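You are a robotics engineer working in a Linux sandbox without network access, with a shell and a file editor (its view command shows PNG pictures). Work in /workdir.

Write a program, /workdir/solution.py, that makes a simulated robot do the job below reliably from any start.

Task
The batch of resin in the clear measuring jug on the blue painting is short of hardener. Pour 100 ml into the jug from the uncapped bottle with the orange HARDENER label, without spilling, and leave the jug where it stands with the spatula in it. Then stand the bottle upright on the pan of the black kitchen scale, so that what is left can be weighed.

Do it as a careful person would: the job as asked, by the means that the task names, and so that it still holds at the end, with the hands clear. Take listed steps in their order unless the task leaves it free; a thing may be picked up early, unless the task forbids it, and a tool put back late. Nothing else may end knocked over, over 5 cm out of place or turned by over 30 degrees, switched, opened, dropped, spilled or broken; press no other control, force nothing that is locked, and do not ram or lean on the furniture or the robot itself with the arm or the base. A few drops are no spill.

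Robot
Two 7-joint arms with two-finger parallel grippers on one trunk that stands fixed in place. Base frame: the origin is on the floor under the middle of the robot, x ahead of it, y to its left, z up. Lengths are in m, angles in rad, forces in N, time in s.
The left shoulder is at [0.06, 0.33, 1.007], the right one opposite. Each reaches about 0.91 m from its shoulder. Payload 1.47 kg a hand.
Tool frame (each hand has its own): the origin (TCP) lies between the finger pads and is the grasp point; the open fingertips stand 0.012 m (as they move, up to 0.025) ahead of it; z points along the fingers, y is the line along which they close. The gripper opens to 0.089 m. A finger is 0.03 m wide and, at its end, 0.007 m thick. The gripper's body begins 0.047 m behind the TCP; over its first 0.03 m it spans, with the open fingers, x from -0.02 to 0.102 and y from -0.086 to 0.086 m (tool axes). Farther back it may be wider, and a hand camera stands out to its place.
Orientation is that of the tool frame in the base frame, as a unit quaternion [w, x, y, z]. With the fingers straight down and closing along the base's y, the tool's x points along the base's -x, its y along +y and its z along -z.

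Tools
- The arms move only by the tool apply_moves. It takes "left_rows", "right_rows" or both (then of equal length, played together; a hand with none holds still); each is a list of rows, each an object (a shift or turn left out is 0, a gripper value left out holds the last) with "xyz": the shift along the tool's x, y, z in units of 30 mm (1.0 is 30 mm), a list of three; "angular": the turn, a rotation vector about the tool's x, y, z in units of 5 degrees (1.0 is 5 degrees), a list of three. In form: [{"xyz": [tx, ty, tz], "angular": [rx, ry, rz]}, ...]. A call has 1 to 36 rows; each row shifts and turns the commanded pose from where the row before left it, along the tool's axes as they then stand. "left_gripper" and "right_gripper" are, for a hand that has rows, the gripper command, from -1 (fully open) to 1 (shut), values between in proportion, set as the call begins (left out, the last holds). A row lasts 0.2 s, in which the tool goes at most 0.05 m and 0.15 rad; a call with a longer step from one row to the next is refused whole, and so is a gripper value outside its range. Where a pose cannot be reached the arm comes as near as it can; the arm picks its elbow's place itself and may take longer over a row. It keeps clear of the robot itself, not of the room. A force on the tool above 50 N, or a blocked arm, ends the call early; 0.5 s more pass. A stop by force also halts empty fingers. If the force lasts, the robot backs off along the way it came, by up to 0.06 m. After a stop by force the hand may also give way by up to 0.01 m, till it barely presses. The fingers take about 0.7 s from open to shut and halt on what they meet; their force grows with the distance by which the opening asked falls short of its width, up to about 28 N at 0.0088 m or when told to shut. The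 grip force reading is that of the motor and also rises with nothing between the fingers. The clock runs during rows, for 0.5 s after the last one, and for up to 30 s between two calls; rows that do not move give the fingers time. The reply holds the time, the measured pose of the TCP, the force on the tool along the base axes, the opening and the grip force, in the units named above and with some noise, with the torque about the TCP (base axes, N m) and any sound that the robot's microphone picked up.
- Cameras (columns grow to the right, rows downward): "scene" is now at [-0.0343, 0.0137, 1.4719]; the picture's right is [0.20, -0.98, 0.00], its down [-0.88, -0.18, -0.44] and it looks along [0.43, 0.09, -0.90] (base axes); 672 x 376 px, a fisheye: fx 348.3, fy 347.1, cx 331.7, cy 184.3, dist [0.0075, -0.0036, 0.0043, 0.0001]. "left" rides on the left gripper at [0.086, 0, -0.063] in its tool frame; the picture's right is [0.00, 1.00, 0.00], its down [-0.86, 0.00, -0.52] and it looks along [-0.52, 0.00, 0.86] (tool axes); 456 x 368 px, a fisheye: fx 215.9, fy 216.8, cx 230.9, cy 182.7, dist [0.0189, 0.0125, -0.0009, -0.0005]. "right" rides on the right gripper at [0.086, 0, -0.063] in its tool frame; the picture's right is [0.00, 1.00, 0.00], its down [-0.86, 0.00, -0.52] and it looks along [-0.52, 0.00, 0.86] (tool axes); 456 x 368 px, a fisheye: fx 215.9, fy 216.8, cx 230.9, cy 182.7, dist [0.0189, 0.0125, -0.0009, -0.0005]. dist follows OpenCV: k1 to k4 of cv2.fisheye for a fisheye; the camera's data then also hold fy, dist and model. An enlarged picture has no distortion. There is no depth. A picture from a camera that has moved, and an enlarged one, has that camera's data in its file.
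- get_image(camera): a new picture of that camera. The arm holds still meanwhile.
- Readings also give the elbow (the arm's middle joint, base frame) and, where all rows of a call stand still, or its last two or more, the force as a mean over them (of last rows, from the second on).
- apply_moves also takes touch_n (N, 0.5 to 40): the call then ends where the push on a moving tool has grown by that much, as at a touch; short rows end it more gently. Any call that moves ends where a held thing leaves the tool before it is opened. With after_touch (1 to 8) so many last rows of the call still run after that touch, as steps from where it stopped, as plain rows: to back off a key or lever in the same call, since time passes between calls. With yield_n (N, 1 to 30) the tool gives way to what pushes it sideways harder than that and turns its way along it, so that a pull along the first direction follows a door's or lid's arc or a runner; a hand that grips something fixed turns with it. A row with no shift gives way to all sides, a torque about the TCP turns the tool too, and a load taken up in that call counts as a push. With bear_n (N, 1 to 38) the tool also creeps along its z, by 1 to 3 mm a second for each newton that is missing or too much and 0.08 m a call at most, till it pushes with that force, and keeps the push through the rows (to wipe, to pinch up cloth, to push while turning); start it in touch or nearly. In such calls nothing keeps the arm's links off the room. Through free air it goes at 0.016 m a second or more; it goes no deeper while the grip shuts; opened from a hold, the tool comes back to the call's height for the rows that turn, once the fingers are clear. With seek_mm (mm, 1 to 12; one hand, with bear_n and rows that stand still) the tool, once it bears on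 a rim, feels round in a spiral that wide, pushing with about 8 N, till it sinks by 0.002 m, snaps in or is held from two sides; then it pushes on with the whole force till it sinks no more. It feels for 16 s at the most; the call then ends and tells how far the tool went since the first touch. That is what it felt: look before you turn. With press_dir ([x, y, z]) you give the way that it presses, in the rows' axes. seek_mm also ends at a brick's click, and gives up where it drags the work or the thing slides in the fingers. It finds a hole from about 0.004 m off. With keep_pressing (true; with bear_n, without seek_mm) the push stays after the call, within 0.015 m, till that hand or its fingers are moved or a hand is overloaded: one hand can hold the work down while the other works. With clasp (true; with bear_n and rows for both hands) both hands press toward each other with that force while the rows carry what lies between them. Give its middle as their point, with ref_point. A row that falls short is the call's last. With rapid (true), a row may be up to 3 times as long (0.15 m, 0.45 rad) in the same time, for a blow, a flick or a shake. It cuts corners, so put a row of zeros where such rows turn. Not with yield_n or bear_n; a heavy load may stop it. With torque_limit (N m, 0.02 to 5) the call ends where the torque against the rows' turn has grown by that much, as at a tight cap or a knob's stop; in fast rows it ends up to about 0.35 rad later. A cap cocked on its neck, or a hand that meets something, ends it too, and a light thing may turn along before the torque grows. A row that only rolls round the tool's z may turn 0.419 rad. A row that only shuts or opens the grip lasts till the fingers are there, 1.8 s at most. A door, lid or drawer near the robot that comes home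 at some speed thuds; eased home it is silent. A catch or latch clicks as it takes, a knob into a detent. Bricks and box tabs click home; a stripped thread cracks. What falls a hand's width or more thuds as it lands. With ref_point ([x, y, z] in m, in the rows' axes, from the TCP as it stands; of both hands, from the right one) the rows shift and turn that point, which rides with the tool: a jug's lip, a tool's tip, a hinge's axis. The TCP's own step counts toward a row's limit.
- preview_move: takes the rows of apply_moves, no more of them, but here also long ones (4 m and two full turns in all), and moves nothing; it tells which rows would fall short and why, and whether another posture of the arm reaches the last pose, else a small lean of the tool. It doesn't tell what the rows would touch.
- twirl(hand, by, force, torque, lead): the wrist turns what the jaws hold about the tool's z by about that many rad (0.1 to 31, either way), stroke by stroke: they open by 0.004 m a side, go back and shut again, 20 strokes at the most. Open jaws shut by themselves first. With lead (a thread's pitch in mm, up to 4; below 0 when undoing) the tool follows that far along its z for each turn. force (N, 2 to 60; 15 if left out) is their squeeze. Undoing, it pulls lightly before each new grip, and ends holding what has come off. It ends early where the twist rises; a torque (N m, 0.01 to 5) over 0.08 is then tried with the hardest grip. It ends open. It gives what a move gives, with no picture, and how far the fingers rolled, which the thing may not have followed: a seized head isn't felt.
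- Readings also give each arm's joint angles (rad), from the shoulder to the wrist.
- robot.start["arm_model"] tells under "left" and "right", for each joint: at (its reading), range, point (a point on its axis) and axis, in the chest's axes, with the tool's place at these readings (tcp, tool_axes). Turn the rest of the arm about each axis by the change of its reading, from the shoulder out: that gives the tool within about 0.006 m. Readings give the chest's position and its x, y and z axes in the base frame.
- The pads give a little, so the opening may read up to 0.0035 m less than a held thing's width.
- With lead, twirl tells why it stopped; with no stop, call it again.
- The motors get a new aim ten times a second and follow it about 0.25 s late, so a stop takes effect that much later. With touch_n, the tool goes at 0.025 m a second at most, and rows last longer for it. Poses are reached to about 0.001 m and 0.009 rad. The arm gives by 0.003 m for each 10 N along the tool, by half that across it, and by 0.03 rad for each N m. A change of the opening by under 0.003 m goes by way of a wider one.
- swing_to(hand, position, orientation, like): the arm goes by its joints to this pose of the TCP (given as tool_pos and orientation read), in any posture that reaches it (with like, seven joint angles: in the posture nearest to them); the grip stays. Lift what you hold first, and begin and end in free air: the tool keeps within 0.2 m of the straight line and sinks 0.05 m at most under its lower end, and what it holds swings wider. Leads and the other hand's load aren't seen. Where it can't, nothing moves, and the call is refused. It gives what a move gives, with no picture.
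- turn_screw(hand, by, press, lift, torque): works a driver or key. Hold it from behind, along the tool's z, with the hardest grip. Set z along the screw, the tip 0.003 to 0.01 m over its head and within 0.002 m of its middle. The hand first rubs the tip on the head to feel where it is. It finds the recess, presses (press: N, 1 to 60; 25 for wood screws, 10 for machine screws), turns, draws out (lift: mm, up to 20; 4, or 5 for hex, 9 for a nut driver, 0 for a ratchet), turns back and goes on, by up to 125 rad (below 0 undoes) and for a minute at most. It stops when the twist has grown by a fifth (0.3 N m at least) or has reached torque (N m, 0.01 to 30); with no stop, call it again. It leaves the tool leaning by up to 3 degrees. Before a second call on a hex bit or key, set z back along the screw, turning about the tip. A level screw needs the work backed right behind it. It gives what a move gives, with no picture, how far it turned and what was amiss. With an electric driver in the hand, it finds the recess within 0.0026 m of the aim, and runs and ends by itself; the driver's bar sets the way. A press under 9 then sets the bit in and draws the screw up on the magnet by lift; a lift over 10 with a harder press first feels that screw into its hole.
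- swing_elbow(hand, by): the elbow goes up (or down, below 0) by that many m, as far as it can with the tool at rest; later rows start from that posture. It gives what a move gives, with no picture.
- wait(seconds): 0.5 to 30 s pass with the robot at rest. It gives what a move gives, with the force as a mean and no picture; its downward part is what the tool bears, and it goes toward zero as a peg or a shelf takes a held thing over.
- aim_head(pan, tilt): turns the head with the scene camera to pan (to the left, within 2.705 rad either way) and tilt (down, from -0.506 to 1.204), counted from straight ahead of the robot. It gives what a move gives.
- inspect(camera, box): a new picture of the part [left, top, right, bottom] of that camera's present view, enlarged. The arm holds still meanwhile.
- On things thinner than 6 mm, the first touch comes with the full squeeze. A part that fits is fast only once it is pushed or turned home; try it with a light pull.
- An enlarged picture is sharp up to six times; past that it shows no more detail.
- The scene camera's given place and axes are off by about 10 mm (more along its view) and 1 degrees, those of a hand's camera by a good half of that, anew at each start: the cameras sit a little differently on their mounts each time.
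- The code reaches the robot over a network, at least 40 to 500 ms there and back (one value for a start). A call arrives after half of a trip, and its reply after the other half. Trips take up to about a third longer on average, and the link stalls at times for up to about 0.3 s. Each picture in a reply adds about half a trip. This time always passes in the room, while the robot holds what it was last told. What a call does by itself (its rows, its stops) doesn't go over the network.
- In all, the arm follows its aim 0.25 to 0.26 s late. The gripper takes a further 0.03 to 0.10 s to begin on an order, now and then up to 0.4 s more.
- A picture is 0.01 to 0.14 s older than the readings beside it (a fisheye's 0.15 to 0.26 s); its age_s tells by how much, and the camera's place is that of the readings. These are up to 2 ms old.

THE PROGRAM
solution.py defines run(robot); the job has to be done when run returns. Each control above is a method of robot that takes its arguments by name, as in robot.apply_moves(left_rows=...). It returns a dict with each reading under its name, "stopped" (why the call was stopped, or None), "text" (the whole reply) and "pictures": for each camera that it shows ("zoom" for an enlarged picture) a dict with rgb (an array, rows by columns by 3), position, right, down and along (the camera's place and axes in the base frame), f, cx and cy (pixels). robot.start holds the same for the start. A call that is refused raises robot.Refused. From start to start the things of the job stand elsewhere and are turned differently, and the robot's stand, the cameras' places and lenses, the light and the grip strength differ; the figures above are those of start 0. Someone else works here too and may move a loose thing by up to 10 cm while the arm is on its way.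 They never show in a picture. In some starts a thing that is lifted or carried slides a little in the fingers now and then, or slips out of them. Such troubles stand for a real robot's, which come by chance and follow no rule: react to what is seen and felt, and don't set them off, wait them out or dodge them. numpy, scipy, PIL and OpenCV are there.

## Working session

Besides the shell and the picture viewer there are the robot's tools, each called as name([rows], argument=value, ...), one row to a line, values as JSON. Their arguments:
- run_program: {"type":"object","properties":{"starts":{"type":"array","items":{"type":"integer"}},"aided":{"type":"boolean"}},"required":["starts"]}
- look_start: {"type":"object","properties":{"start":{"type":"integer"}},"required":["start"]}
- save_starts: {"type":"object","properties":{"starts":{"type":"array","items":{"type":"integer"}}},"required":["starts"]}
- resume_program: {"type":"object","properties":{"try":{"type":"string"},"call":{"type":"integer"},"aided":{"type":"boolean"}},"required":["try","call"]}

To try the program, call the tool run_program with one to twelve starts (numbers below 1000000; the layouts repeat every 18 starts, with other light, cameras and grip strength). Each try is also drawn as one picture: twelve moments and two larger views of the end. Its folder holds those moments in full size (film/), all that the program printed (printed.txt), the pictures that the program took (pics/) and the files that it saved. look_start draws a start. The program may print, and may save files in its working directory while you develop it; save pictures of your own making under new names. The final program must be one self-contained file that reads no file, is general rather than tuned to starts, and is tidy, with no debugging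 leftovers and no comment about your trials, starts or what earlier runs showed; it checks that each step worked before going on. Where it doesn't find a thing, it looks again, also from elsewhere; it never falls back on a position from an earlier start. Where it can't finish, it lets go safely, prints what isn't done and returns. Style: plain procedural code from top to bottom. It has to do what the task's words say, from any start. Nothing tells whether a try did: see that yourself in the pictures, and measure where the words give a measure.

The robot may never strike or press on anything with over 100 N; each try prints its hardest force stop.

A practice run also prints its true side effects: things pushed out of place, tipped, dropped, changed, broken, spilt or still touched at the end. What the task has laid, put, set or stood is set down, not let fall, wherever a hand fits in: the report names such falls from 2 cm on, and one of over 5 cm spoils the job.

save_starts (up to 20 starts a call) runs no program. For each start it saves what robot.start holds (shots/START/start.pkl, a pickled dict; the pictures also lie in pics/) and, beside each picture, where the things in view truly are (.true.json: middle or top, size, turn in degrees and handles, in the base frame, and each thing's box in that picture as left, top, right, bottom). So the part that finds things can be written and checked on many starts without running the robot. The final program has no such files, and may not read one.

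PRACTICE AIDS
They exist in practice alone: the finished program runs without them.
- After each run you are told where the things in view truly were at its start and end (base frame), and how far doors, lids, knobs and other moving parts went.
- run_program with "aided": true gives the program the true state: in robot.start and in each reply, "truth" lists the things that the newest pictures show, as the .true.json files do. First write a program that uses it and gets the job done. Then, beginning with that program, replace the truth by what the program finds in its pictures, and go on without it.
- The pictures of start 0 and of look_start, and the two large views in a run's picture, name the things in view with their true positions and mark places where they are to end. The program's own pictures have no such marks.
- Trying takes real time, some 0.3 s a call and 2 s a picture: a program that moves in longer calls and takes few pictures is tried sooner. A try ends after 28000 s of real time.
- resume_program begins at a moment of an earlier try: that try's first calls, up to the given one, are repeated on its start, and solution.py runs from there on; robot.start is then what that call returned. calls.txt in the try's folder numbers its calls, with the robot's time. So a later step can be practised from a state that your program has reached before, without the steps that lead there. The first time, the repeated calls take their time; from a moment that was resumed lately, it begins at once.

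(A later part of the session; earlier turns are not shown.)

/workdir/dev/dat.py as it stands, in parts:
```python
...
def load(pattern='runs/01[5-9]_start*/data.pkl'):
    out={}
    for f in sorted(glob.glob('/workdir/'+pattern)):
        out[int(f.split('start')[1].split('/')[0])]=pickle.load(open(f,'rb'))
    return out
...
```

View /workdir/view/disp.png

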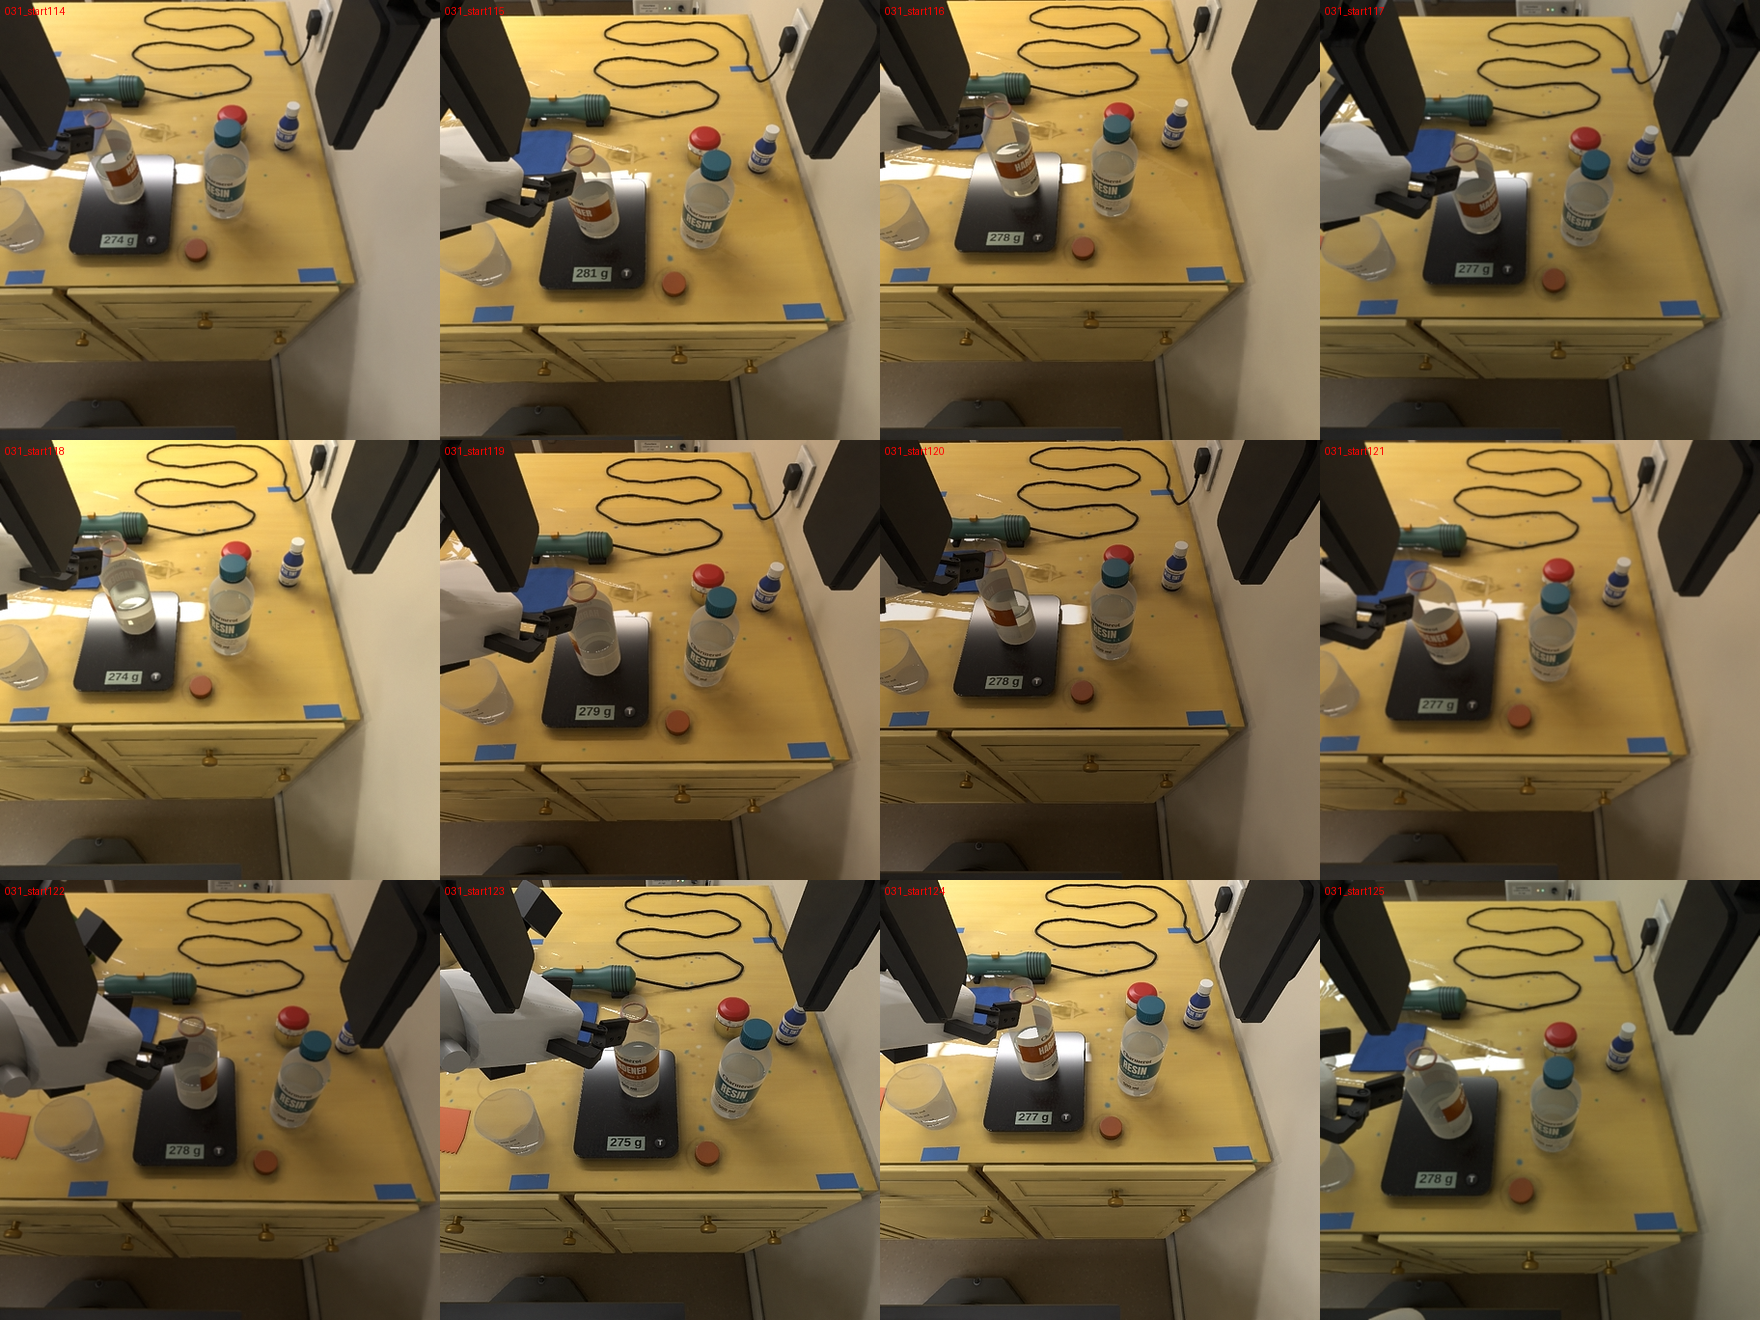

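View /workdir/runs/031_start125/film.png

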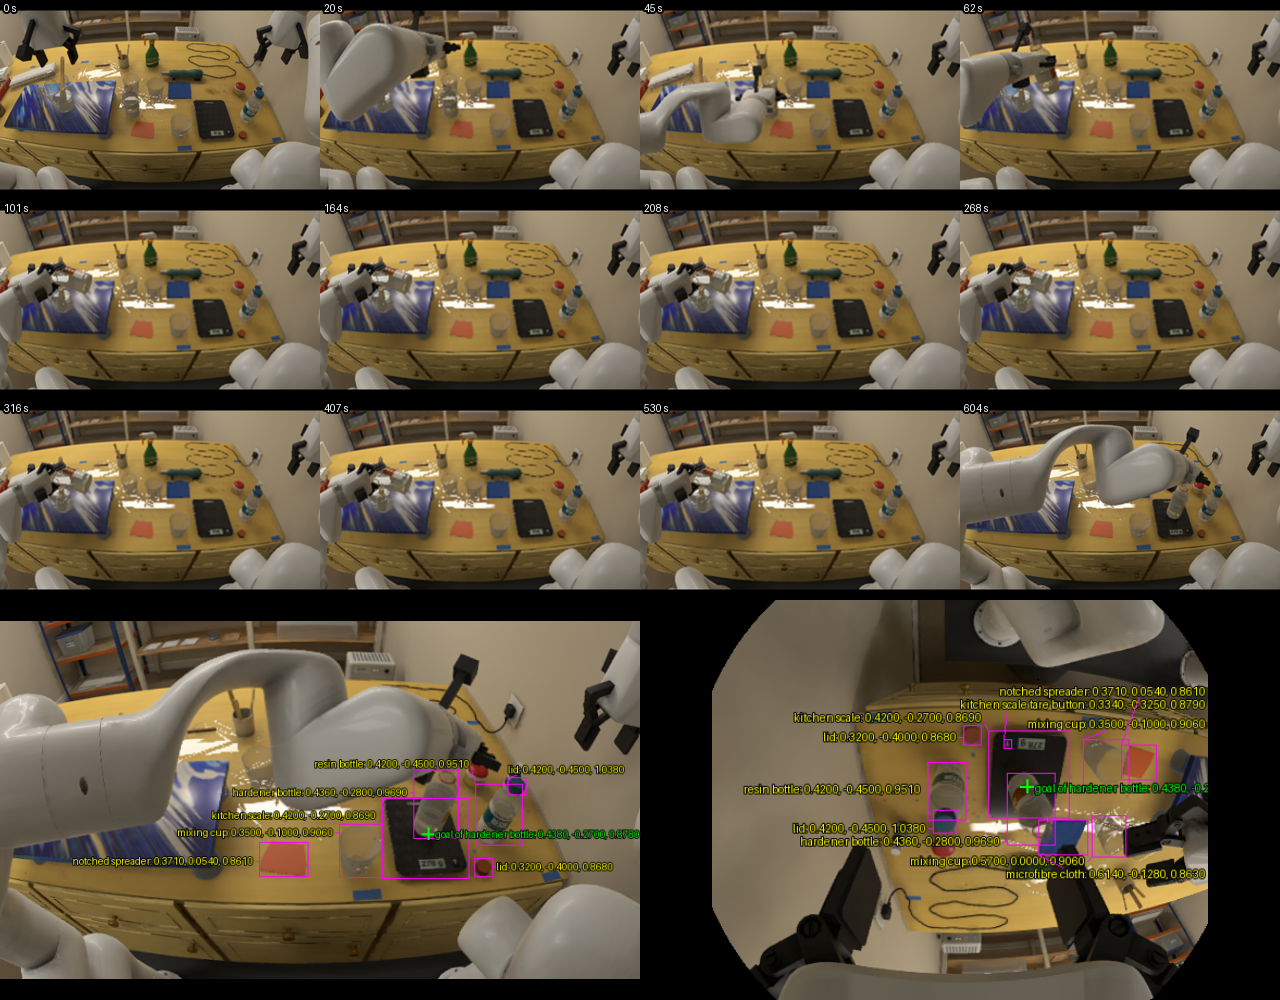

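View /workdir/runs/031_start122/film.png

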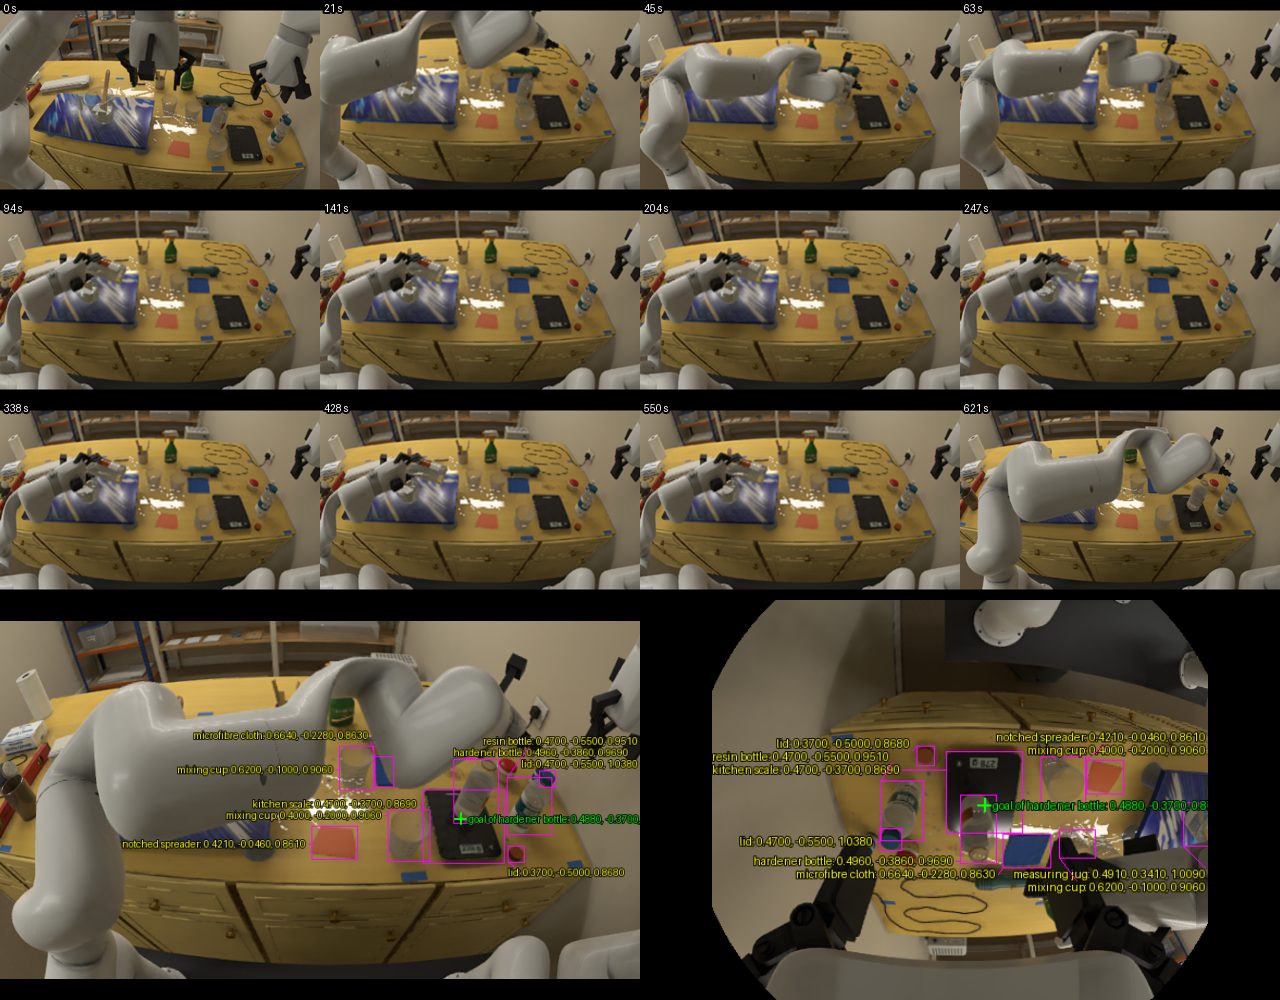

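```bash
cd /workdir; cat > dev/jugend.py <<'E'
import glob, os, json, sys
import numpy as np
from PIL import Image, ImageDraw
dirs = sorted(d for r in sys.argv[1:] for d in glob.glob(f'/workdir/runs/{r}_*'))
tiles=[]
for d in dirs:
    fs=sorted(glob.glob(d+'/pics/*_left.json')); J=[json.load(open(f)) for f in fs]
    tipped=[i for i,j in enumerate(J) if j['right'][2]>0.8]
    pair=[Image.open(fs[i][:-5]+'.png').convert('RGB').crop((0,110,170,330)).resize((238,308),Image.LANCZOS) for i in (tipped[0]-1,tipped[-1]+1)]
    im=Image.new('RGB',(480,312)); im.paste(pair[0],(0,0)); im.paste(pair[1],(238,0))
    ImageDraw.Draw(im).text((5,5), os.path.basename(d)+'  before | after', fill=(255,0,0)); tiles.append(im)
out=Image.new('RGB',(480*4,312*((len(tiles)+3)//4)))
for i,t in enumerate(tiles): out.paste(t,((i%4)*480,(i//4)*312))
out.save('/workdir/view/jugend.png')
E
python3 dev/jugend.py 031; grep -l "sound\|thud" runs/031_*/calls.txt runs/031_*/printed.txt; ls runs/031_start122
```

```text
calls.txt
film
film.png
pics
printed.txt
solution.py
```

View /workdir/view/jugend.png

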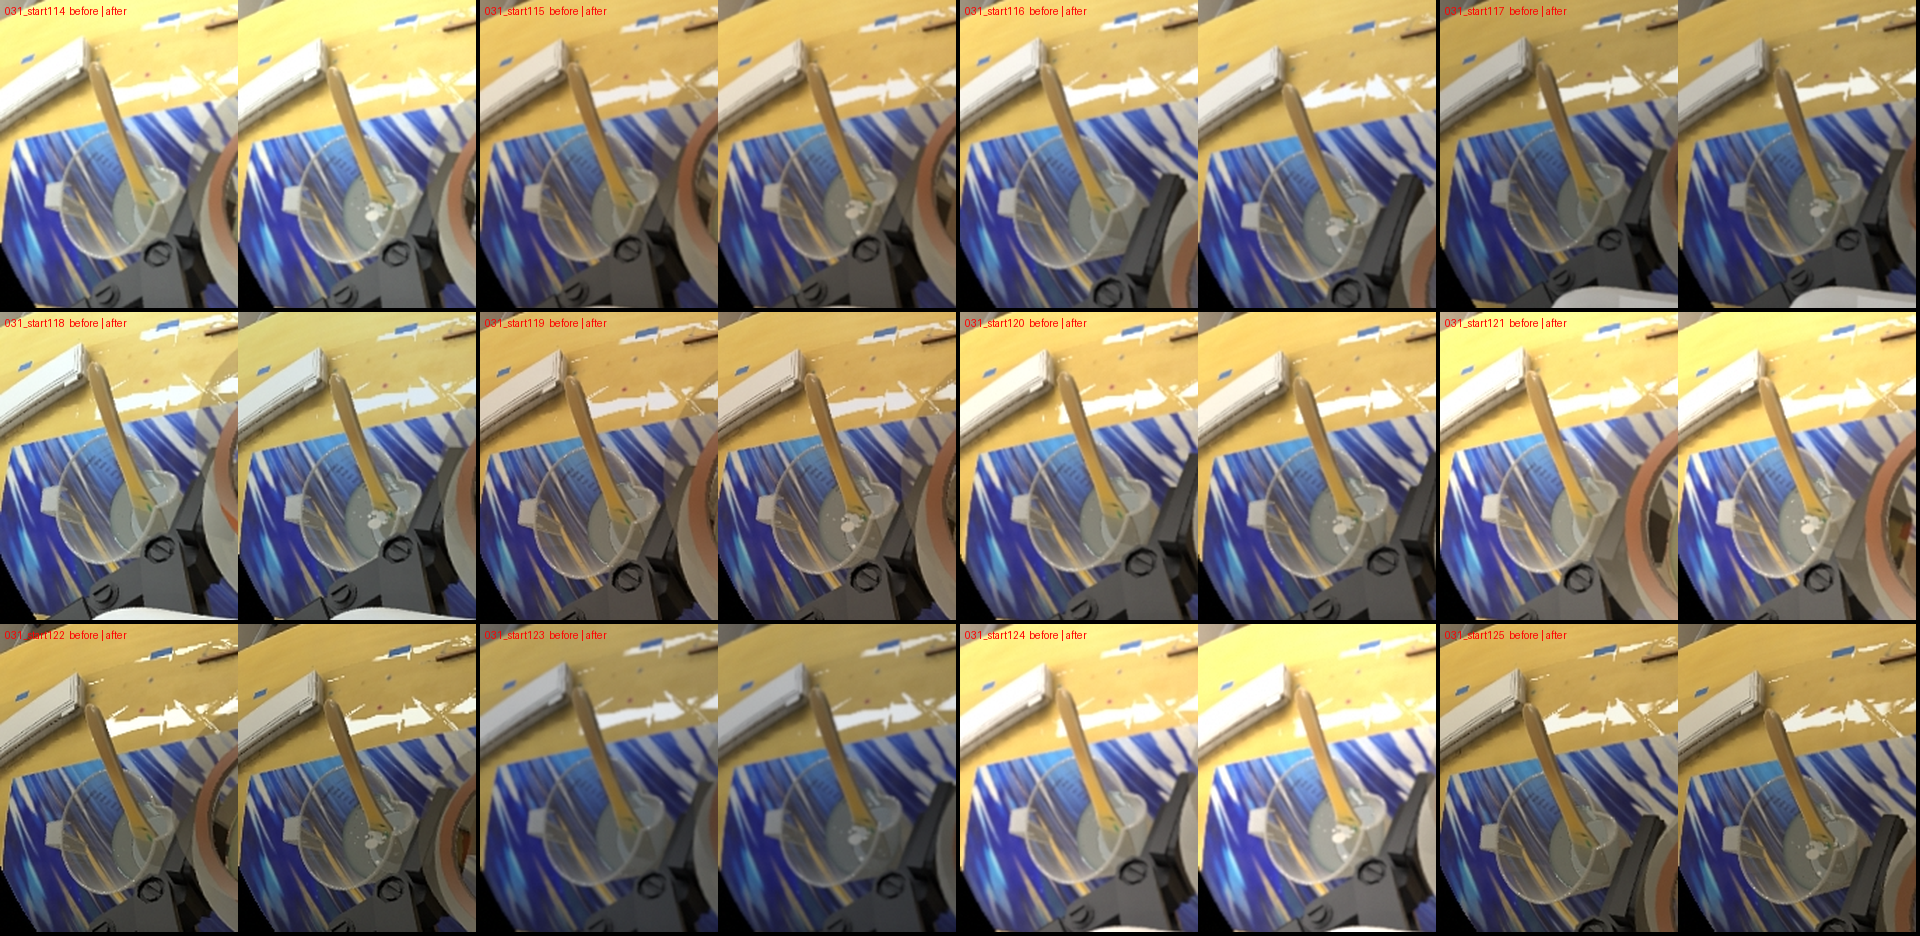

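run_program(starts=[126,127,128,129,130,131,31415,77777,250003,412345,654321,900002], aided=false)

```text
start 126: the program ran to its end; ended at 757 s after 154 calls; force stops 0; side effects: none; picture: runs/032_start126/film.png
truly, at the start (base frame, m): hardener bottle middle [0.563, -0.112, 0.951], turned 72.0 degrees; measuring jug middle [0.541, 0.391, 1.009], turned -90.0 degrees; kitchen scale pan top [0.538, -0.32, 0.878], turned -90.0 degrees; mixing cup middle [0.45, -0.15, 0.906], turned -90.0 degrees; stand cup middle [0.449, 0.177, 0.89], turned -70.0 degrees; silicone spatula middle [0.576, 0.362, 1.048], turned -106.0 degrees
truly, at the end (base frame, m): hardener bottle middle [0.534, -0.322, 0.969], turned 54.0 degrees; measuring jug middle [0.541, 0.391, 1.009], turned -90.0 degrees; lid middle [0.52, -0.5, 1.038], turned -115.0 degrees; mixing cup middle [0.45, -0.15, 0.906], turned -90.0 degrees; kitchen scale middle [0.52, -0.32, 0.869], turned -90.0 degrees; kitchen scale tare button middle [0.434, -0.375, 0.879], slid to -0.0 (shut 0.0, open 0.002); resin bottle middle [0.52, -0.5, 0.951], turned -115.0 degrees; lid middle [0.42, -0.45, 0.868], turned -90.0 degrees; mixing cup middle [0.67, -0.05, 0.906], turned -90.0 degrees; notched spreader middle [0.471, 0.004, 0.861], turned -98.0 degrees; microfibre cloth middle [0.714, -0.178, 0.863], its own corners [[0.653, -0.113, 0.863], [0.651, -0.233, 0.866], [0.771, -0.242, 0.863], [0.773, -0.121, 0.863]], 100% lying open
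truly, parts that move: kitchen scale tare button slides from 0 (shut) to 2 (open) mm: -0 at the start, -0 to -0 on the way, -0 at the end; fourth drawer slides from 0 (shut) to 360 (open) mm: 0 at the start, 0 to 0 on the way, 0 at the end; heat gun switch slides from 0 (shut) to 12 (open) mm: 0 at the start, 0 to 0 on the way, 0 at the end; alcohol spray bottle trigger turns from 0 (shut) to 20 (open) degrees: -0 at the start, -0 to -0 on the way, -0 at the end; dial turns from 0 (shut) to 355 (open) degrees: 0 at the start, 0 to 0 on the way, 0 at the end; fifth drawer slides from 0 (shut) to 360 (open) mm: 0 at the start, 0 to 0 on the way, 0 at the end
Tipped to 87.3 degrees: 60 g poured so far.
Tipped to 88.1 degrees: 86 g poured so far.
Tipped to 86.7 degrees: 93 g poured so far.
Tipped to 86.1 degrees: 95 g poured so far.
Tipped to 85.8 degrees: 98 g poured so far.
Done: about 98 g of hardener poured, and the bottle stands on the scale.

start 127: the program ran to its end; ended at 590 s after 136 calls; force stops 0; side effects: none; picture: runs/032_start127/film.png
truly, at the start (base frame, m): hardener bottle middle [0.515, -0.123, 0.951], turned 72.0 degrees; measuring jug middle [0.491, 0.341, 1.009], turned -90.0 degrees; kitchen scale pan top [0.488, -0.37, 0.878], turned -90.0 degrees; silicone spatula middle [0.526, 0.312, 1.048], turned -106.0 degrees; mixing cup middle [0.4, -0.2, 0.906], turned -90.0 degrees; stand cup middle [0.399, 0.127, 0.89], turned -70.0 degrees
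truly, at the end (base frame, m): hardener bottle middle [0.496, -0.38, 0.969], turned 61.0 degrees; measuring jug middle [0.491, 0.341, 1.009], turned -90.0 degrees; kitchen scale pan top [0.488, -0.37, 0.878], turned -90.0 degrees; lid middle [0.47, -0.55, 1.038], turned -115.0 degrees; mixing cup middle [0.4, -0.2, 0.906], turned -90.0 degrees; kitchen scale middle [0.47, -0.37, 0.869], turned -90.0 degrees; kitchen scale tare button middle [0.384, -0.425, 0.879], slid to -0.0 (shut 0.0, open 0.002); resin bottle middle [0.47, -0.55, 0.951], turned -115.0 degrees; lid middle [0.37, -0.5, 0.868], turned -90.0 degrees; mixing cup middle [0.62, -0.1, 0.906], turned -90.0 degrees; notched spreader middle [0.421, -0.046, 0.861], turned -98.0 degrees; microfibre cloth middle [0.664, -0.228, 0.863], its own corners [[0.603, -0.163, 0.863], [0.601, -0.283, 0.866], [0.721, -0.292, 0.863], [0.723, -0.171, 0.863]], 100% lying open
truly, parts that move: kitchen scale tare button slides from 0 (shut) to 2 (open) mm: -0 at the start, -0 to -0 on the way, -0 at the end; fourth drawer slides from 0 (shut) to 360 (open) mm: 0 at the start, 0 to 0 on the way, 0 at the end; heat gun switch slides from 0 (shut) to 12 (open) mm: 0 at the start, 0 to 0 on the way, 0 at the end; alcohol spray bottle trigger turns from 0 (shut) to 20 (open) degrees: -0 at the start, -0 to -0 on the way, -0 at the end; dial turns from 0 (shut) to 355 (open) degrees: 0 at the start, 0 to 0 on the way, 0 at the end; fifth drawer slides from 0 (shut) to 360 (open) mm: 0 at the start, 0 to 0 on the way, 0 at the end
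Tipped to 87.3 degrees: 58 g poured so far.
Tipped to 88.1 degrees: 83 g poured so far.
Tipped to 87.4 degrees: 91 g poured so far.
Tipped to 86.8 degrees: 97 g poured so far.
Done: about 97 g of hardener poured, and the bottle stands on the scale.

start 128: the program ran to its end; ended at 617 s after 138 calls; force stops 0; side effects: none; picture: runs/032_start128/film.png
truly, at the start (base frame, m): hardener bottle middle [0.577, -0.136, 0.951], turned 97.0 degrees; measuring jug middle [0.541, 0.391, 1.009], turned -90.0 degrees; kitchen scale pan top [0.538, -0.32, 0.878], turned -90.0 degrees; mixing cup middle [0.45, -0.15, 0.906], turned -90.0 degrees; stand cup middle [0.449, 0.177, 0.89], turned -70.0 degrees; silicone spatula middle [0.576, 0.362, 1.048], turned -106.0 degrees
truly, at the end (base frame, m): hardener bottle middle [0.542, -0.321, 0.969], turned 82.0 degrees; measuring jug middle [0.541, 0.391, 1.009], turned -90.0 degrees; kitchen scale pan top [0.538, -0.32, 0.878], turned -90.0 degrees; lid middle [0.52, -0.5, 1.038], turned -115.0 degrees; mixing cup middle [0.45, -0.15, 0.906], turned -90.0 degrees; kitchen scale middle [0.52, -0.32, 0.869], turned -90.0 degrees; kitchen scale tare button middle [0.434, -0.375, 0.879], slid to -0.0 (shut 0.0, open 0.002); resin bottle middle [0.52, -0.5, 0.951], turned -115.0 degrees; lid middle [0.42, -0.45, 0.868], turned -90.0 degrees; mixing cup middle [0.67, -0.05, 0.906], turned -90.0 degrees; notched spreader middle [0.471, 0.004, 0.861], turned -98.0 degrees; microfibre cloth middle [0.714, -0.178, 0.863], its own corners [[0.653, -0.113, 0.863], [0.651, -0.233, 0.866], [0.771, -0.242, 0.863], [0.773, -0.121, 0.863]], 100% lying open
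truly, parts that move: kitchen scale tare button slides from 0 (shut) to 2 (open) mm: -0 at the start, -0 to -0 on the way, -0 at the end; heat gun switch slides from 0 (shut) to 12 (open) mm: 0 at the start, 0 to 0 on the way, 0 at the end; fourth drawer slides from 0 (shut) to 360 (open) mm: 0 at the start, 0 to 0 on the way, 0 at the end; alcohol spray bottle trigger turns from 0 (shut) to 20 (open) degrees: -0 at the start, -0 to -0 on the way, -0 at the end; dial turns from 0 (shut) to 355 (open) degrees: 0 at the start, 0 to 0 on the way, 0 at the end; fifth drawer slides from 0 (shut) to 360 (open) mm: 0 at the start, 0 to 0 on the way, 0 at the end
Tipped to 87.2 degrees: 57 g poured so far.
Tipped to 87.9 degrees: 84 g poured so far.
Tipped to 87.1 degrees: 95 g poured so far.
Tipped to 85.7 degrees: 100 g poured so far.
Done: about 100 g of hardener poured, and the bottle stands on the scale.

start 129: the program ran to its end; ended at 617 s after 138 calls; force stops 0; side effects: none; picture: runs/032_start129/film.png
truly, at the start (base frame, m): hardener bottle middle [0.525, 0.064, 0.951], turned 95.0 degrees; measuring jug middle [0.491, 0.441, 1.009], turned -90.0 degrees; kitchen scale pan top [0.488, -0.27, 0.878], turned -90.0 degrees; silicone spatula middle [0.526, 0.412, 1.048], turned -106.0 degrees; mixing cup middle [0.4, -0.1, 0.906], turned -90.0 degrees; stand cup middle [0.399, 0.227, 0.89], turned -70.0 degrees
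truly, at the end (base frame, m): hardener bottle middle [0.491, -0.276, 0.969], turned 63.0 degrees; measuring jug middle [0.491, 0.441, 1.009], turned -90.0 degrees; kitchen scale pan top [0.488, -0.27, 0.878], turned -90.0 degrees; lid middle [0.47, -0.45, 1.038], turned -115.0 degrees; mixing cup middle [0.4, -0.1, 0.906], turned -90.0 degrees; kitchen scale middle [0.47, -0.27, 0.869], turned -90.0 degrees; kitchen scale tare button middle [0.384, -0.325, 0.879], slid to -0.0 (shut 0.0, open 0.002); resin bottle middle [0.47, -0.45, 0.951], turned -115.0 degrees; lid middle [0.37, -0.4, 0.868], turned -90.0 degrees; mixing cup middle [0.62, 0.0, 0.906], turned -90.0 degrees; notched spreader middle [0.421, 0.054, 0.861], turned -98.0 degrees; microfibre cloth middle [0.664, -0.128, 0.863], its own corners [[0.603, -0.063, 0.863], [0.601, -0.183, 0.866], [0.721, -0.192, 0.863], [0.723, -0.071, 0.863]], 100% lying open
truly, parts that move: kitchen scale tare button slides from 0 (shut) to 2 (open) mm: -0 at the start, -0 to -0 on the way, -0 at the end; fourth drawer slides from 0 (shut) to 360 (open) mm: 0 at the start, 0 to 0 on the way, 0 at the end; heat gun switch slides from 0 (shut) to 12 (open) mm: 0 at the start, 0 to 0 on the way, 0 at the end; alcohol spray bottle trigger turns from 0 (shut) to 20 (open) degrees: -0 at the start, -0 to -0 on the way, -0 at the end; dial turns from 0 (shut) to 355 (open) degrees: 0 at the start, 0 to 0 on the way, 0 at the end; fifth drawer slides from 0 (shut) to 360 (open) mm: 0 at the start, 0 to 0 on the way, 0 at the end
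Tipped to 87.4 degrees: 58 g poured so far.
Tipped to 88.0 degrees: 86 g poured so far.
Tipped to 86.7 degrees: 94 g poured so far.
Tipped to 85.8 degrees: 97 g poured so far.
Done: about 97 g of hardener poured, and the bottle stands on the scale.

start 130: the program ran to its end; ended at 621 s after 133 calls; force stops 0; side effects: none; picture: runs/032_start130/film.png
truly, at the start (base frame, m): hardener bottle middle [0.458, -0.049, 0.951], turned -72.0 degrees; measuring jug middle [0.441, 0.441, 1.009], turned -89.0 degrees; kitchen scale pan top [0.438, -0.27, 0.878], turned -90.0 degrees; lid middle [0.42, -0.45, 1.038], turned -115.0 degrees; resin bottle middle [0.42, -0.45, 0.951], turned -115.0 degrees; kitchen scale tare button middle [0.334, -0.325, 0.879], slid to -0.0 (shut 0.0, open 0.002); stand cup middle [0.349, 0.227, 0.89], turned -70.0 degrees; silicone spatula middle [0.476, 0.412, 1.048], turned -106.0 degrees; lid middle [0.32, -0.4, 0.868], turned -90.0 degrees; kitchen scale middle [0.42, -0.27, 0.869], turned -90.0 degrees; notched spreader middle [0.371, 0.054, 0.861], turned -98.0 degrees; mixing cup middle [0.35, -0.1, 0.906], turned -90.0 degrees
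truly, at the end (base frame, m): hardener bottle middle [0.441, -0.279, 0.969], turned -86.0 degrees; kitchen scale pan top [0.438, -0.27, 0.878], turned -90.0 degrees; lid middle [0.42, -0.45, 1.038], turned -115.0 degrees; mixing cup middle [0.35, -0.1, 0.906], turned -90.0 degrees; kitchen scale middle [0.42, -0.27, 0.869], turned -90.0 degrees; kitchen scale tare button middle [0.334, -0.325, 0.879], slid to -0.0 (shut 0.0, open 0.002); resin bottle middle [0.42, -0.45, 0.951], turned -115.0 degrees; lid middle [0.32, -0.4, 0.868], turned -90.0 degrees; mixing cup middle [0.57, 0.0, 0.906], turned -90.0 degrees; notched spreader middle [0.371, 0.054, 0.861], turned -98.0 degrees; microfibre cloth middle [0.614, -0.128, 0.863], its own corners [[0.553, -0.062, 0.863], [0.551, -0.183, 0.866], [0.671, -0.192, 0.863], [0.673, -0.071, 0.863]], 100% lying open
truly, parts that move: kitchen scale tare button slides from 0 (shut) to 2 (open) mm: -0 at the start, -0 to -0 on the way, -0 at the end; heat gun switch slides from 0 (shut) to 12 (open) mm: 0 at the start, 0 to 0 on the way, 0 at the end; fourth drawer slides from 0 (shut) to 360 (open) mm: 0 at the start, 0 to 0 on the way, 0 at the end; dial turns from 0 (shut) to 355 (open) degrees: 0 at the start, 0 to 0 on the way, 0 at the end; fifth drawer slides from 0 (shut) to 360 (open) mm: 0 at the start, 0 to 0 on the way, 0 at the end
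Tipped to 86.9 degrees: 50 g poured so far.
Tipped to 88.1 degrees: 84 g poured so far.
Tipped to 87.0 degrees: 91 g poured so far.
Tipped to 86.6 degrees: 97 g poured so far.
Done: about 97 g of hardener poured, and the bottle stands on the scale.

start 131: the program ran to its end; ended at 647 s after 136 calls; force stops 0; side effects: none; picture: runs/032_start131/film.png
truly, at the start (base frame, m): hardener bottle middle [0.56, -0.069, 0.951], turned 92.0 degrees; measuring jug middle [0.541, 0.391, 1.009], turned -90.0 degrees; kitchen scale pan top [0.538, -0.32, 0.878], turned -90.0 degrees; mixing cup middle [0.45, -0.15, 0.906], turned -90.0 degrees; stand cup middle [0.449, 0.177, 0.89], turned -70.0 degrees
truly, at the end (base frame, m): hardener bottle middle [0.535, -0.317, 0.969], turned 69.0 degrees; measuring jug middle [0.541, 0.391, 1.009], turned -90.0 degrees; lid middle [0.52, -0.5, 1.038], turned -115.0 degrees; mixing cup middle [0.45, -0.15, 0.906], turned -90.0 degrees; kitchen scale middle [0.52, -0.32, 0.869], turned -90.0 degrees; kitchen scale tare button middle [0.434, -0.375, 0.879], slid to -0.0 (shut 0.0, open 0.002); resin bottle middle [0.52, -0.5, 0.951], turned -115.0 degrees; lid middle [0.42, -0.45, 0.868], turned -90.0 degrees; mixing cup middle [0.67, -0.05, 0.906], turned -90.0 degrees; notched spreader middle [0.471, 0.004, 0.861], turned -98.0 degrees; microfibre cloth middle [0.714, -0.178, 0.863], its own corners [[0.653, -0.113, 0.863], [0.651, -0.233, 0.866], [0.771, -0.242, 0.863], [0.773, -0.121, 0.863]], 100% lying open
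truly, parts that move: kitchen scale tare button slides from 0 (shut) to 2 (open) mm: -0 at the start, -0 to -0 on the way, -0 at the end; fourth drawer slides from 0 (shut) to 360 (open) mm: 0 at the start, 0 to 0 on the way, 0 at the end; heat gun switch slides from 0 (shut) to 12 (open) mm: 0 at the start, 0 to 0 on the way, 0 at the end; alcohol spray bottle trigger turns from 0 (shut) to 20 (open) degrees: -0 at the start, -0 to -0 on the way, -0 at the end; dial turns from 0 (shut) to 355 (open) degrees: 0 at the start, 0 to 0 on the way, 0 at the end; fifth drawer slides from 0 (shut) to 360 (open) mm: 0 at the start, 0 to 0 on the way, 0 at the end
Tipped to 86.9 degrees: 59 g poured so far.
Tipped to 87.4 degrees: 82 g poured so far.
Tipped to 86.9 degrees: 89 g poured so far.
Tipped to 86.9 degrees: 96 g poured so far.
Done: about 96 g of hardener poured, and the bottle stands on the scale.

start 31415: the program ran to its end; ended at 731 s after 154 calls; force stops 0; side effects: none; picture: runs/032_start31415/film.png
truly, at the start (base frame, m): hardener bottle middle [0.56, -0.069, 0.951], turned 92.0 degrees; measuring jug middle [0.541, 0.391, 1.009], turned -90.0 degrees; kitchen scale pan top [0.538, -0.32, 0.878], turned -90.0 degrees; mixing cup middle [0.45, -0.15, 0.906], turned -90.0 degrees; stand cup middle [0.449, 0.177, 0.89], turned -70.0 degrees; silicone spatula middle [0.576, 0.362, 1.048], turned -106.0 degrees
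truly, at the end (base frame, m): hardener bottle middle [0.554, -0.339, 0.969], turned 66.0 degrees; measuring jug middle [0.541, 0.391, 1.009], turned -90.0 degrees; kitchen scale pan top [0.538, -0.32, 0.878], turned -90.0 degrees; lid middle [0.52, -0.5, 1.038], turned -115.0 degrees; mixing cup middle [0.45, -0.15, 0.906], turned -90.0 degrees; kitchen scale middle [0.52, -0.32, 0.869], turned -90.0 degrees; kitchen scale tare button middle [0.434, -0.375, 0.879], slid to -0.0 (shut 0.0, open 0.002); resin bottle middle [0.52, -0.5, 0.951], turned -115.0 degrees; lid middle [0.42, -0.45, 0.868], turned -90.0 degrees; mixing cup middle [0.67, -0.05, 0.906], turned -90.0 degrees
truly, parts that move: kitchen scale tare button slides from 0 (shut) to 2 (open) mm: -0 at the start, -0 to -0 on the way, -0 at the end; fourth drawer slides from 0 (shut) to 360 (open) mm: 0 at the start, 0 to 0 on the way, 0 at the end; heat gun switch slides from 0 (shut) to 12 (open) mm: 0 at the start, 0 to 0 on the way, 0 at the end; alcohol spray bottle trigger turns from 0 (shut) to 20 (open) degrees: -0 at the start, -0 to -0 on the way, -0 at the end; dial turns from 0 (shut) to 355 (open) degrees: 0 at the start, 0 to 0 on the way, 0 at the end; fifth drawer slides from 0 (shut) to 360 (open) mm: 0 at the start, 0 to 0 on the way, 0 at the end
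Tipped to 87.2 degrees: 58 g poured so far.
Tipped to 87.9 degrees: 85 g poured so far.
Tipped to 86.7 degrees: 95 g poured so far.
Tipped to 85.6 degrees: 94 g poured so far.
Tipped to 86.0 degrees: 101 g poured so far.
Done: about 101 g of hardener poured, and the bottle stands on the scale.

start 77777: the program ran to its end; ended at 628 s after 135 calls; force stops 0; side effects: none; picture: runs/032_start77777/film.png
truly, at the start (base frame, m): hardener bottle middle [0.461, 0.109, 0.951], turned 90.0 degrees; measuring jug middle [0.441, 0.441, 1.009], turned -89.0 degrees; kitchen scale pan top [0.438, -0.27, 0.878], turned -90.0 degrees; lid middle [0.42, -0.45, 1.038], turned -115.0 degrees; silicone spatula middle [0.476, 0.412, 1.048], turned -106.0 degrees; resin bottle middle [0.42, -0.45, 0.951], turned -115.0 degrees; stand cup middle [0.349, 0.227, 0.89], turned -70.0 degrees; kitchen scale tare button middle [0.334, -0.325, 0.879], slid to -0.0 (shut 0.0, open 0.002); lid middle [0.32, -0.4, 0.868], turned -90.0 degrees; kitchen scale middle [0.42, -0.27, 0.869], turned -90.0 degrees; mixing cup middle [0.35, -0.1, 0.906], turned -90.0 degrees
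truly, at the end (base frame, m): hardener bottle middle [0.434, -0.278, 0.969], turned 37.0 degrees; kitchen scale pan top [0.438, -0.27, 0.878], turned -90.0 degrees; lid middle [0.42, -0.45, 1.038], turned -115.0 degrees; mixing cup middle [0.35, -0.1, 0.906], turned -90.0 degrees; kitchen scale middle [0.42, -0.27, 0.869], turned -90.0 degrees; kitchen scale tare button middle [0.334, -0.325, 0.879], slid to -0.0 (shut 0.0, open 0.002); resin bottle middle [0.42, -0.45, 0.951], turned -115.0 degrees; lid middle [0.32, -0.4, 0.868], turned -90.0 degrees; mixing cup middle [0.57, 0.0, 0.906], turned -90.0 degrees; notched spreader middle [0.371, 0.054, 0.861], turned -98.0 degrees; microfibre cloth middle [0.614, -0.128, 0.863], its own corners [[0.553, -0.062, 0.863], [0.551, -0.183, 0.866], [0.671, -0.192, 0.863], [0.673, -0.071, 0.863]], 100% lying open
truly, parts that move: kitchen scale tare button slides from 0 (shut) to 2 (open) mm: -0 at the start, -0 to -0 on the way, -0 at the end; fourth drawer slides from 0 (shut) to 360 (open) mm: 0 at the start, 0 to 0 on the way, 0 at the end; heat gun switch slides from 0 (shut) to 12 (open) mm: 0 at the start, 0 to 0 on the way, 0 at the end; alcohol spray bottle trigger turns from 0 (shut) to 20 (open) degrees: -0 at the start, -0 to -0 on the way, -0 at the end; dial turns from 0 (shut) to 355 (open) degrees: 0 at the start, 0 to 0 on the way, 0 at the end; fifth drawer slides from 0 (shut) to 360 (open) mm: 0 at the start, 0 to 0 on the way, 0 at the end
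Tipped to 87.3 degrees: 60 g poured so far.
Tipped to 87.9 degrees: 85 g poured so far.
Tipped to 86.9 degrees: 91 g poured so far.
Tipped to 86.3 degrees: 96 g poured so far.
Done: about 96 g of hardener poured, and the bottle stands on the scale.

start 250003: the program ran to its end; ended at 537 s after 120 calls; force stops 0; side effects: none; picture: runs/032_start250003/film.png
truly, at the start (base frame, m): hardener bottle middle [0.515, -0.123, 0.951], turned 72.0 degrees; measuring jug middle [0.491, 0.341, 1.009], turned -90.0 degrees; kitchen scale pan top [0.488, -0.37, 0.878], turned -90.0 degrees; silicone spatula middle [0.526, 0.312, 1.048], turned -106.0 degrees; mixing cup middle [0.4, -0.2, 0.906], turned -90.0 degrees; stand cup middle [0.399, 0.127, 0.89], turned -70.0 degrees
truly, at the end (base frame, m): hardener bottle middle [0.486, -0.38, 0.969], turned 51.0 degrees; measuring jug middle [0.491, 0.341, 1.009], turned -90.0 degrees; kitchen scale pan top [0.488, -0.37, 0.878], turned -90.0 degrees; lid middle [0.47, -0.55, 1.038], turned -115.0 degrees; mixing cup middle [0.4, -0.2, 0.906], turned -90.0 degrees; kitchen scale middle [0.47, -0.37, 0.869], turned -90.0 degrees; kitchen scale tare button middle [0.384, -0.425, 0.879], slid to -0.0 (shut 0.0, open 0.002); resin bottle middle [0.47, -0.55, 0.951], turned -115.0 degrees; lid middle [0.37, -0.5, 0.868], turned -90.0 degrees; mixing cup middle [0.62, -0.1, 0.906], turned -90.0 degrees; notched spreader middle [0.421, -0.046, 0.861], turned -98.0 degrees; microfibre cloth middle [0.664, -0.228, 0.863], its own corners [[0.603, -0.163, 0.863], [0.601, -0.283, 0.866], [0.721, -0.292, 0.863], [0.723, -0.171, 0.863]], 100% lying open
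truly, parts that move: kitchen scale tare button slides from 0 (shut) to 2 (open) mm: -0 at the start, -0 to -0 on the way, -0 at the end; fourth drawer slides from 0 (shut) to 360 (open) mm: 0 at the start, 0 to 0 on the way, 0 at the end; heat gun switch slides from 0 (shut) to 12 (open) mm: 0 at the start, 0 to 0 on the way, 0 at the end; alcohol spray bottle trigger turns from 0 (shut) to 20 (open) degrees: -0 at the start, -0 to -0 on the way, -0 at the end; dial turns from 0 (shut) to 355 (open) degrees: 0 at the start, 0 to 0 on the way, 0 at the end; fifth drawer slides from 0 (shut) to 360 (open) mm: 0 at the start, 0 to 0 on the way, 0 at the end
Tipped to 87.1 degrees: 51 g poured so far.
Tipped to 88.4 degrees: 89 g poured so far.
Tipped to 86.9 degrees: 96 g poured so far.
Done: about 96 g of hardener poured, and the bottle stands on the scale.

start 412345: the program ran to its end; ended at 641 s after 134 calls; force stops 0; side effects: none; picture: runs/032_start412345/film.png
truly, at the start (base frame, m): hardener bottle middle [0.515, -0.123, 0.951], turned 72.0 degrees; measuring jug middle [0.491, 0.341, 1.009], turned -90.0 degrees; kitchen scale pan top [0.488, -0.37, 0.878], turned -90.0 degrees; mixing cup middle [0.4, -0.2, 0.906], turned -90.0 degrees; silicone spatula middle [0.526, 0.312, 1.048], turned -106.0 degrees; stand cup middle [0.399, 0.127, 0.89], turned -70.0 degrees
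truly, at the end (base frame, m): hardener bottle middle [0.488, -0.376, 0.969], turned 52.0 degrees; measuring jug middle [0.491, 0.341, 1.009], turned -90.0 degrees; kitchen scale pan top [0.488, -0.37, 0.878], turned -90.0 degrees; lid middle [0.47, -0.55, 1.038], turned -115.0 degrees; mixing cup middle [0.4, -0.2, 0.906], turned -90.0 degrees; kitchen scale middle [0.47, -0.37, 0.869], turned -90.0 degrees; kitchen scale tare button middle [0.384, -0.425, 0.879], slid to -0.0 (shut 0.0, open 0.002); resin bottle middle [0.47, -0.55, 0.951], turned -115.0 degrees; lid middle [0.37, -0.5, 0.868], turned -90.0 degrees; mixing cup middle [0.62, -0.1, 0.906], turned -90.0 degrees; notched spreader middle [0.421, -0.046, 0.861], turned -98.0 degrees; microfibre cloth middle [0.664, -0.228, 0.863], its own corners [[0.603, -0.163, 0.863], [0.601, -0.283, 0.866], [0.721, -0.292, 0.863], [0.723, -0.171, 0.863]], 100% lying open
truly, parts that move: kitchen scale tare button slides from 0 (shut) to 2 (open) mm: -0 at the start, -0 to -0 on the way, -0 at the end; fourth drawer slides from 0 (shut) to 360 (open) mm: 0 at the start, 0 to 0 on the way, 0 at the end; heat gun switch slides from 0 (shut) to 12 (open) mm: 0 at the start, 0 to 0 on the way, 0 at the end; alcohol spray bottle trigger turns from 0 (shut) to 20 (open) degrees: -0 at the start, -0 to -0 on the way, -0 at the end; dial turns from 0 (shut) to 355 (open) degrees: 0 at the start, 0 to 0 on the way, 0 at the end; fifth drawer slides from 0 (shut) to 360 (open) mm: 0 at the start, 0 to 0 on the way, 0 at the end
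Tipped to 87.4 degrees: 53 g poured so far.
Tipped to 88.6 degrees: 90 g poured so far.
Tipped to 86.7 degrees: 94 g poured so far.
Tipped to 86.2 degrees: 101 g poured so far.
Done: about 101 g of hardener poured, and the bottle stands on the scale.

start 654321: the program ran to its end; ended at 619 s after 140 calls; force stops 0; side effects: none; picture: runs/032_start654321/film.png
truly, at the start (base frame, m): hardener bottle middle [0.525, 0.064, 0.951], turned 95.0 degrees; measuring jug middle [0.491, 0.441, 1.009], turned -90.0 degrees; kitchen scale pan top [0.488, -0.27, 0.878], turned -90.0 degrees; mixing cup middle [0.4, -0.1, 0.906], turned -90.0 degrees; silicone spatula middle [0.526, 0.412, 1.048], turned -106.0 degrees
truly, at the end (base frame, m): hardener bottle middle [0.5, -0.277, 0.969], turned 68.0 degrees; measuring jug middle [0.491, 0.441, 1.009], turned -90.0 degrees; kitchen scale pan top [0.488, -0.27, 0.878], turned -90.0 degrees; lid middle [0.47, -0.45, 1.038], turned -115.0 degrees; mixing cup middle [0.4, -0.1, 0.906], turned -90.0 degrees; kitchen scale middle [0.47, -0.27, 0.869], turned -90.0 degrees; kitchen scale tare button middle [0.384, -0.325, 0.879], slid to -0.0 (shut 0.0, open 0.002); resin bottle middle [0.47, -0.45, 0.951], turned -115.0 degrees; lid middle [0.37, -0.4, 0.868], turned -90.0 degrees; mixing cup middle [0.62, 0.0, 0.906], turned -90.0 degrees; notched spreader middle [0.421, 0.054, 0.861], turned -98.0 degrees; microfibre cloth middle [0.664, -0.128, 0.863], its own corners [[0.603, -0.063, 0.863], [0.601, -0.183, 0.866], [0.721, -0.192, 0.863], [0.723, -0.071, 0.863]], 100% lying open
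truly, parts that move: kitchen scale tare button slides from 0 (shut) to 2 (open) mm: -0 at the start, -0 to -0 on the way, -0 at the end; fourth drawer slides from 0 (shut) to 360 (open) mm: 0 at the start, 0 to 0 on the way, 0 at the end; heat gun switch slides from 0 (shut) to 12 (open) mm: 0 at the start, 0 to 0 on the way, 0 at the end; alcohol spray bottle trigger turns from 0 (shut) to 20 (open) degrees: -0 at the start, -0 to -0 on the way, -0 at the end; dial turns from 0 (shut) to 355 (open) degrees: 0 at the start, 0 to 0 on the way, 0 at the end; fifth drawer slides from 0 (shut) to 360 (open) mm: 0 at the start, 0 to 0 on the way, 0 at the end
Tipped to 87.5 degrees: 55 g poured so far.
Tipped to 88.7 degrees: 84 g poured so far.
Tipped to 87.7 degrees: 95 g poured so far.
Tipped to 86.1 degrees: 97 g poured so far.
Done: about 97 g of hardener poured, and the bottle stands on the scale.

start 900002: the program ran to its end; ended at 617 s after 134 calls; force stops 0; side effects: none; picture: runs/032_start900002/film.png
truly, at the start (base frame, m): hardener bottle middle [0.577, -0.136, 0.951], turned 97.0 degrees; measuring jug middle [0.541, 0.391, 1.009], turned -90.0 degrees; kitchen scale pan top [0.538, -0.32, 0.878], turned -90.0 degrees; mixing cup middle [0.45, -0.15, 0.906], turned -90.0 degrees; stand cup middle [0.449, 0.177, 0.89], turned -70.0 degrees; silicone spatula middle [0.576, 0.362, 1.048], turned -106.0 degrees
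truly, at the end (base frame, m): hardener bottle middle [0.55, -0.328, 0.969], turned 68.0 degrees; measuring jug middle [0.541, 0.391, 1.009], turned -90.0 degrees; kitchen scale pan top [0.538, -0.32, 0.878], turned -90.0 degrees; lid middle [0.52, -0.5, 1.038], turned -115.0 degrees; mixing cup middle [0.45, -0.15, 0.906], turned -90.0 degrees; kitchen scale middle [0.52, -0.32, 0.869], turned -90.0 degrees; kitchen scale tare button middle [0.434, -0.375, 0.879], slid to -0.0 (shut 0.0, open 0.002); resin bottle middle [0.52, -0.5, 0.951], turned -115.0 degrees; lid middle [0.42, -0.45, 0.868], turned -90.0 degrees; mixing cup middle [0.67, -0.05, 0.906], turned -90.0 degrees; notched spreader middle [0.471, 0.004, 0.861], turned -98.0 degrees; microfibre cloth middle [0.714, -0.178, 0.863], its own corners [[0.653, -0.113, 0.863], [0.651, -0.233, 0.866], [0.771, -0.242, 0.863], [0.773, -0.121, 0.863]], 100% lying open
truly, parts that move: kitchen scale tare button slides from 0 (shut) to 2 (open) mm: -0 at the start, -0 to -0 on the way, -0 at the end; heat gun switch slides from 0 (shut) to 12 (open) mm: 0 at the start, 0 to 0 on the way, 0 at the end; fourth drawer slides from 0 (shut) to 360 (open) mm: 0 at the start, 0 to 0 on the way, 0 at the end; alcohol spray bottle trigger turns from 0 (shut) to 20 (open) degrees: -0 at the start, -0 to -0 on the way, -0 at the end; dial turns from 0 (shut) to 355 (open) degrees: 0 at the start, 0 to 0 on the way, 0 at the end; fifth drawer slides from 0 (shut) to 360 (open) mm: 0 at the start, 0 to 0 on the way, 0 at the end
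Tipped to 87.4 degrees: 55 g poured so far.
Tipped to 88.5 degrees: 92 g poured so far.
Tipped to 86.2 degrees: 94 g poured so far.
Tipped to 86.3 degrees: 99 g poured so far.
Done: about 99 g of hardener poured, and the bottle stands on the scale.
```

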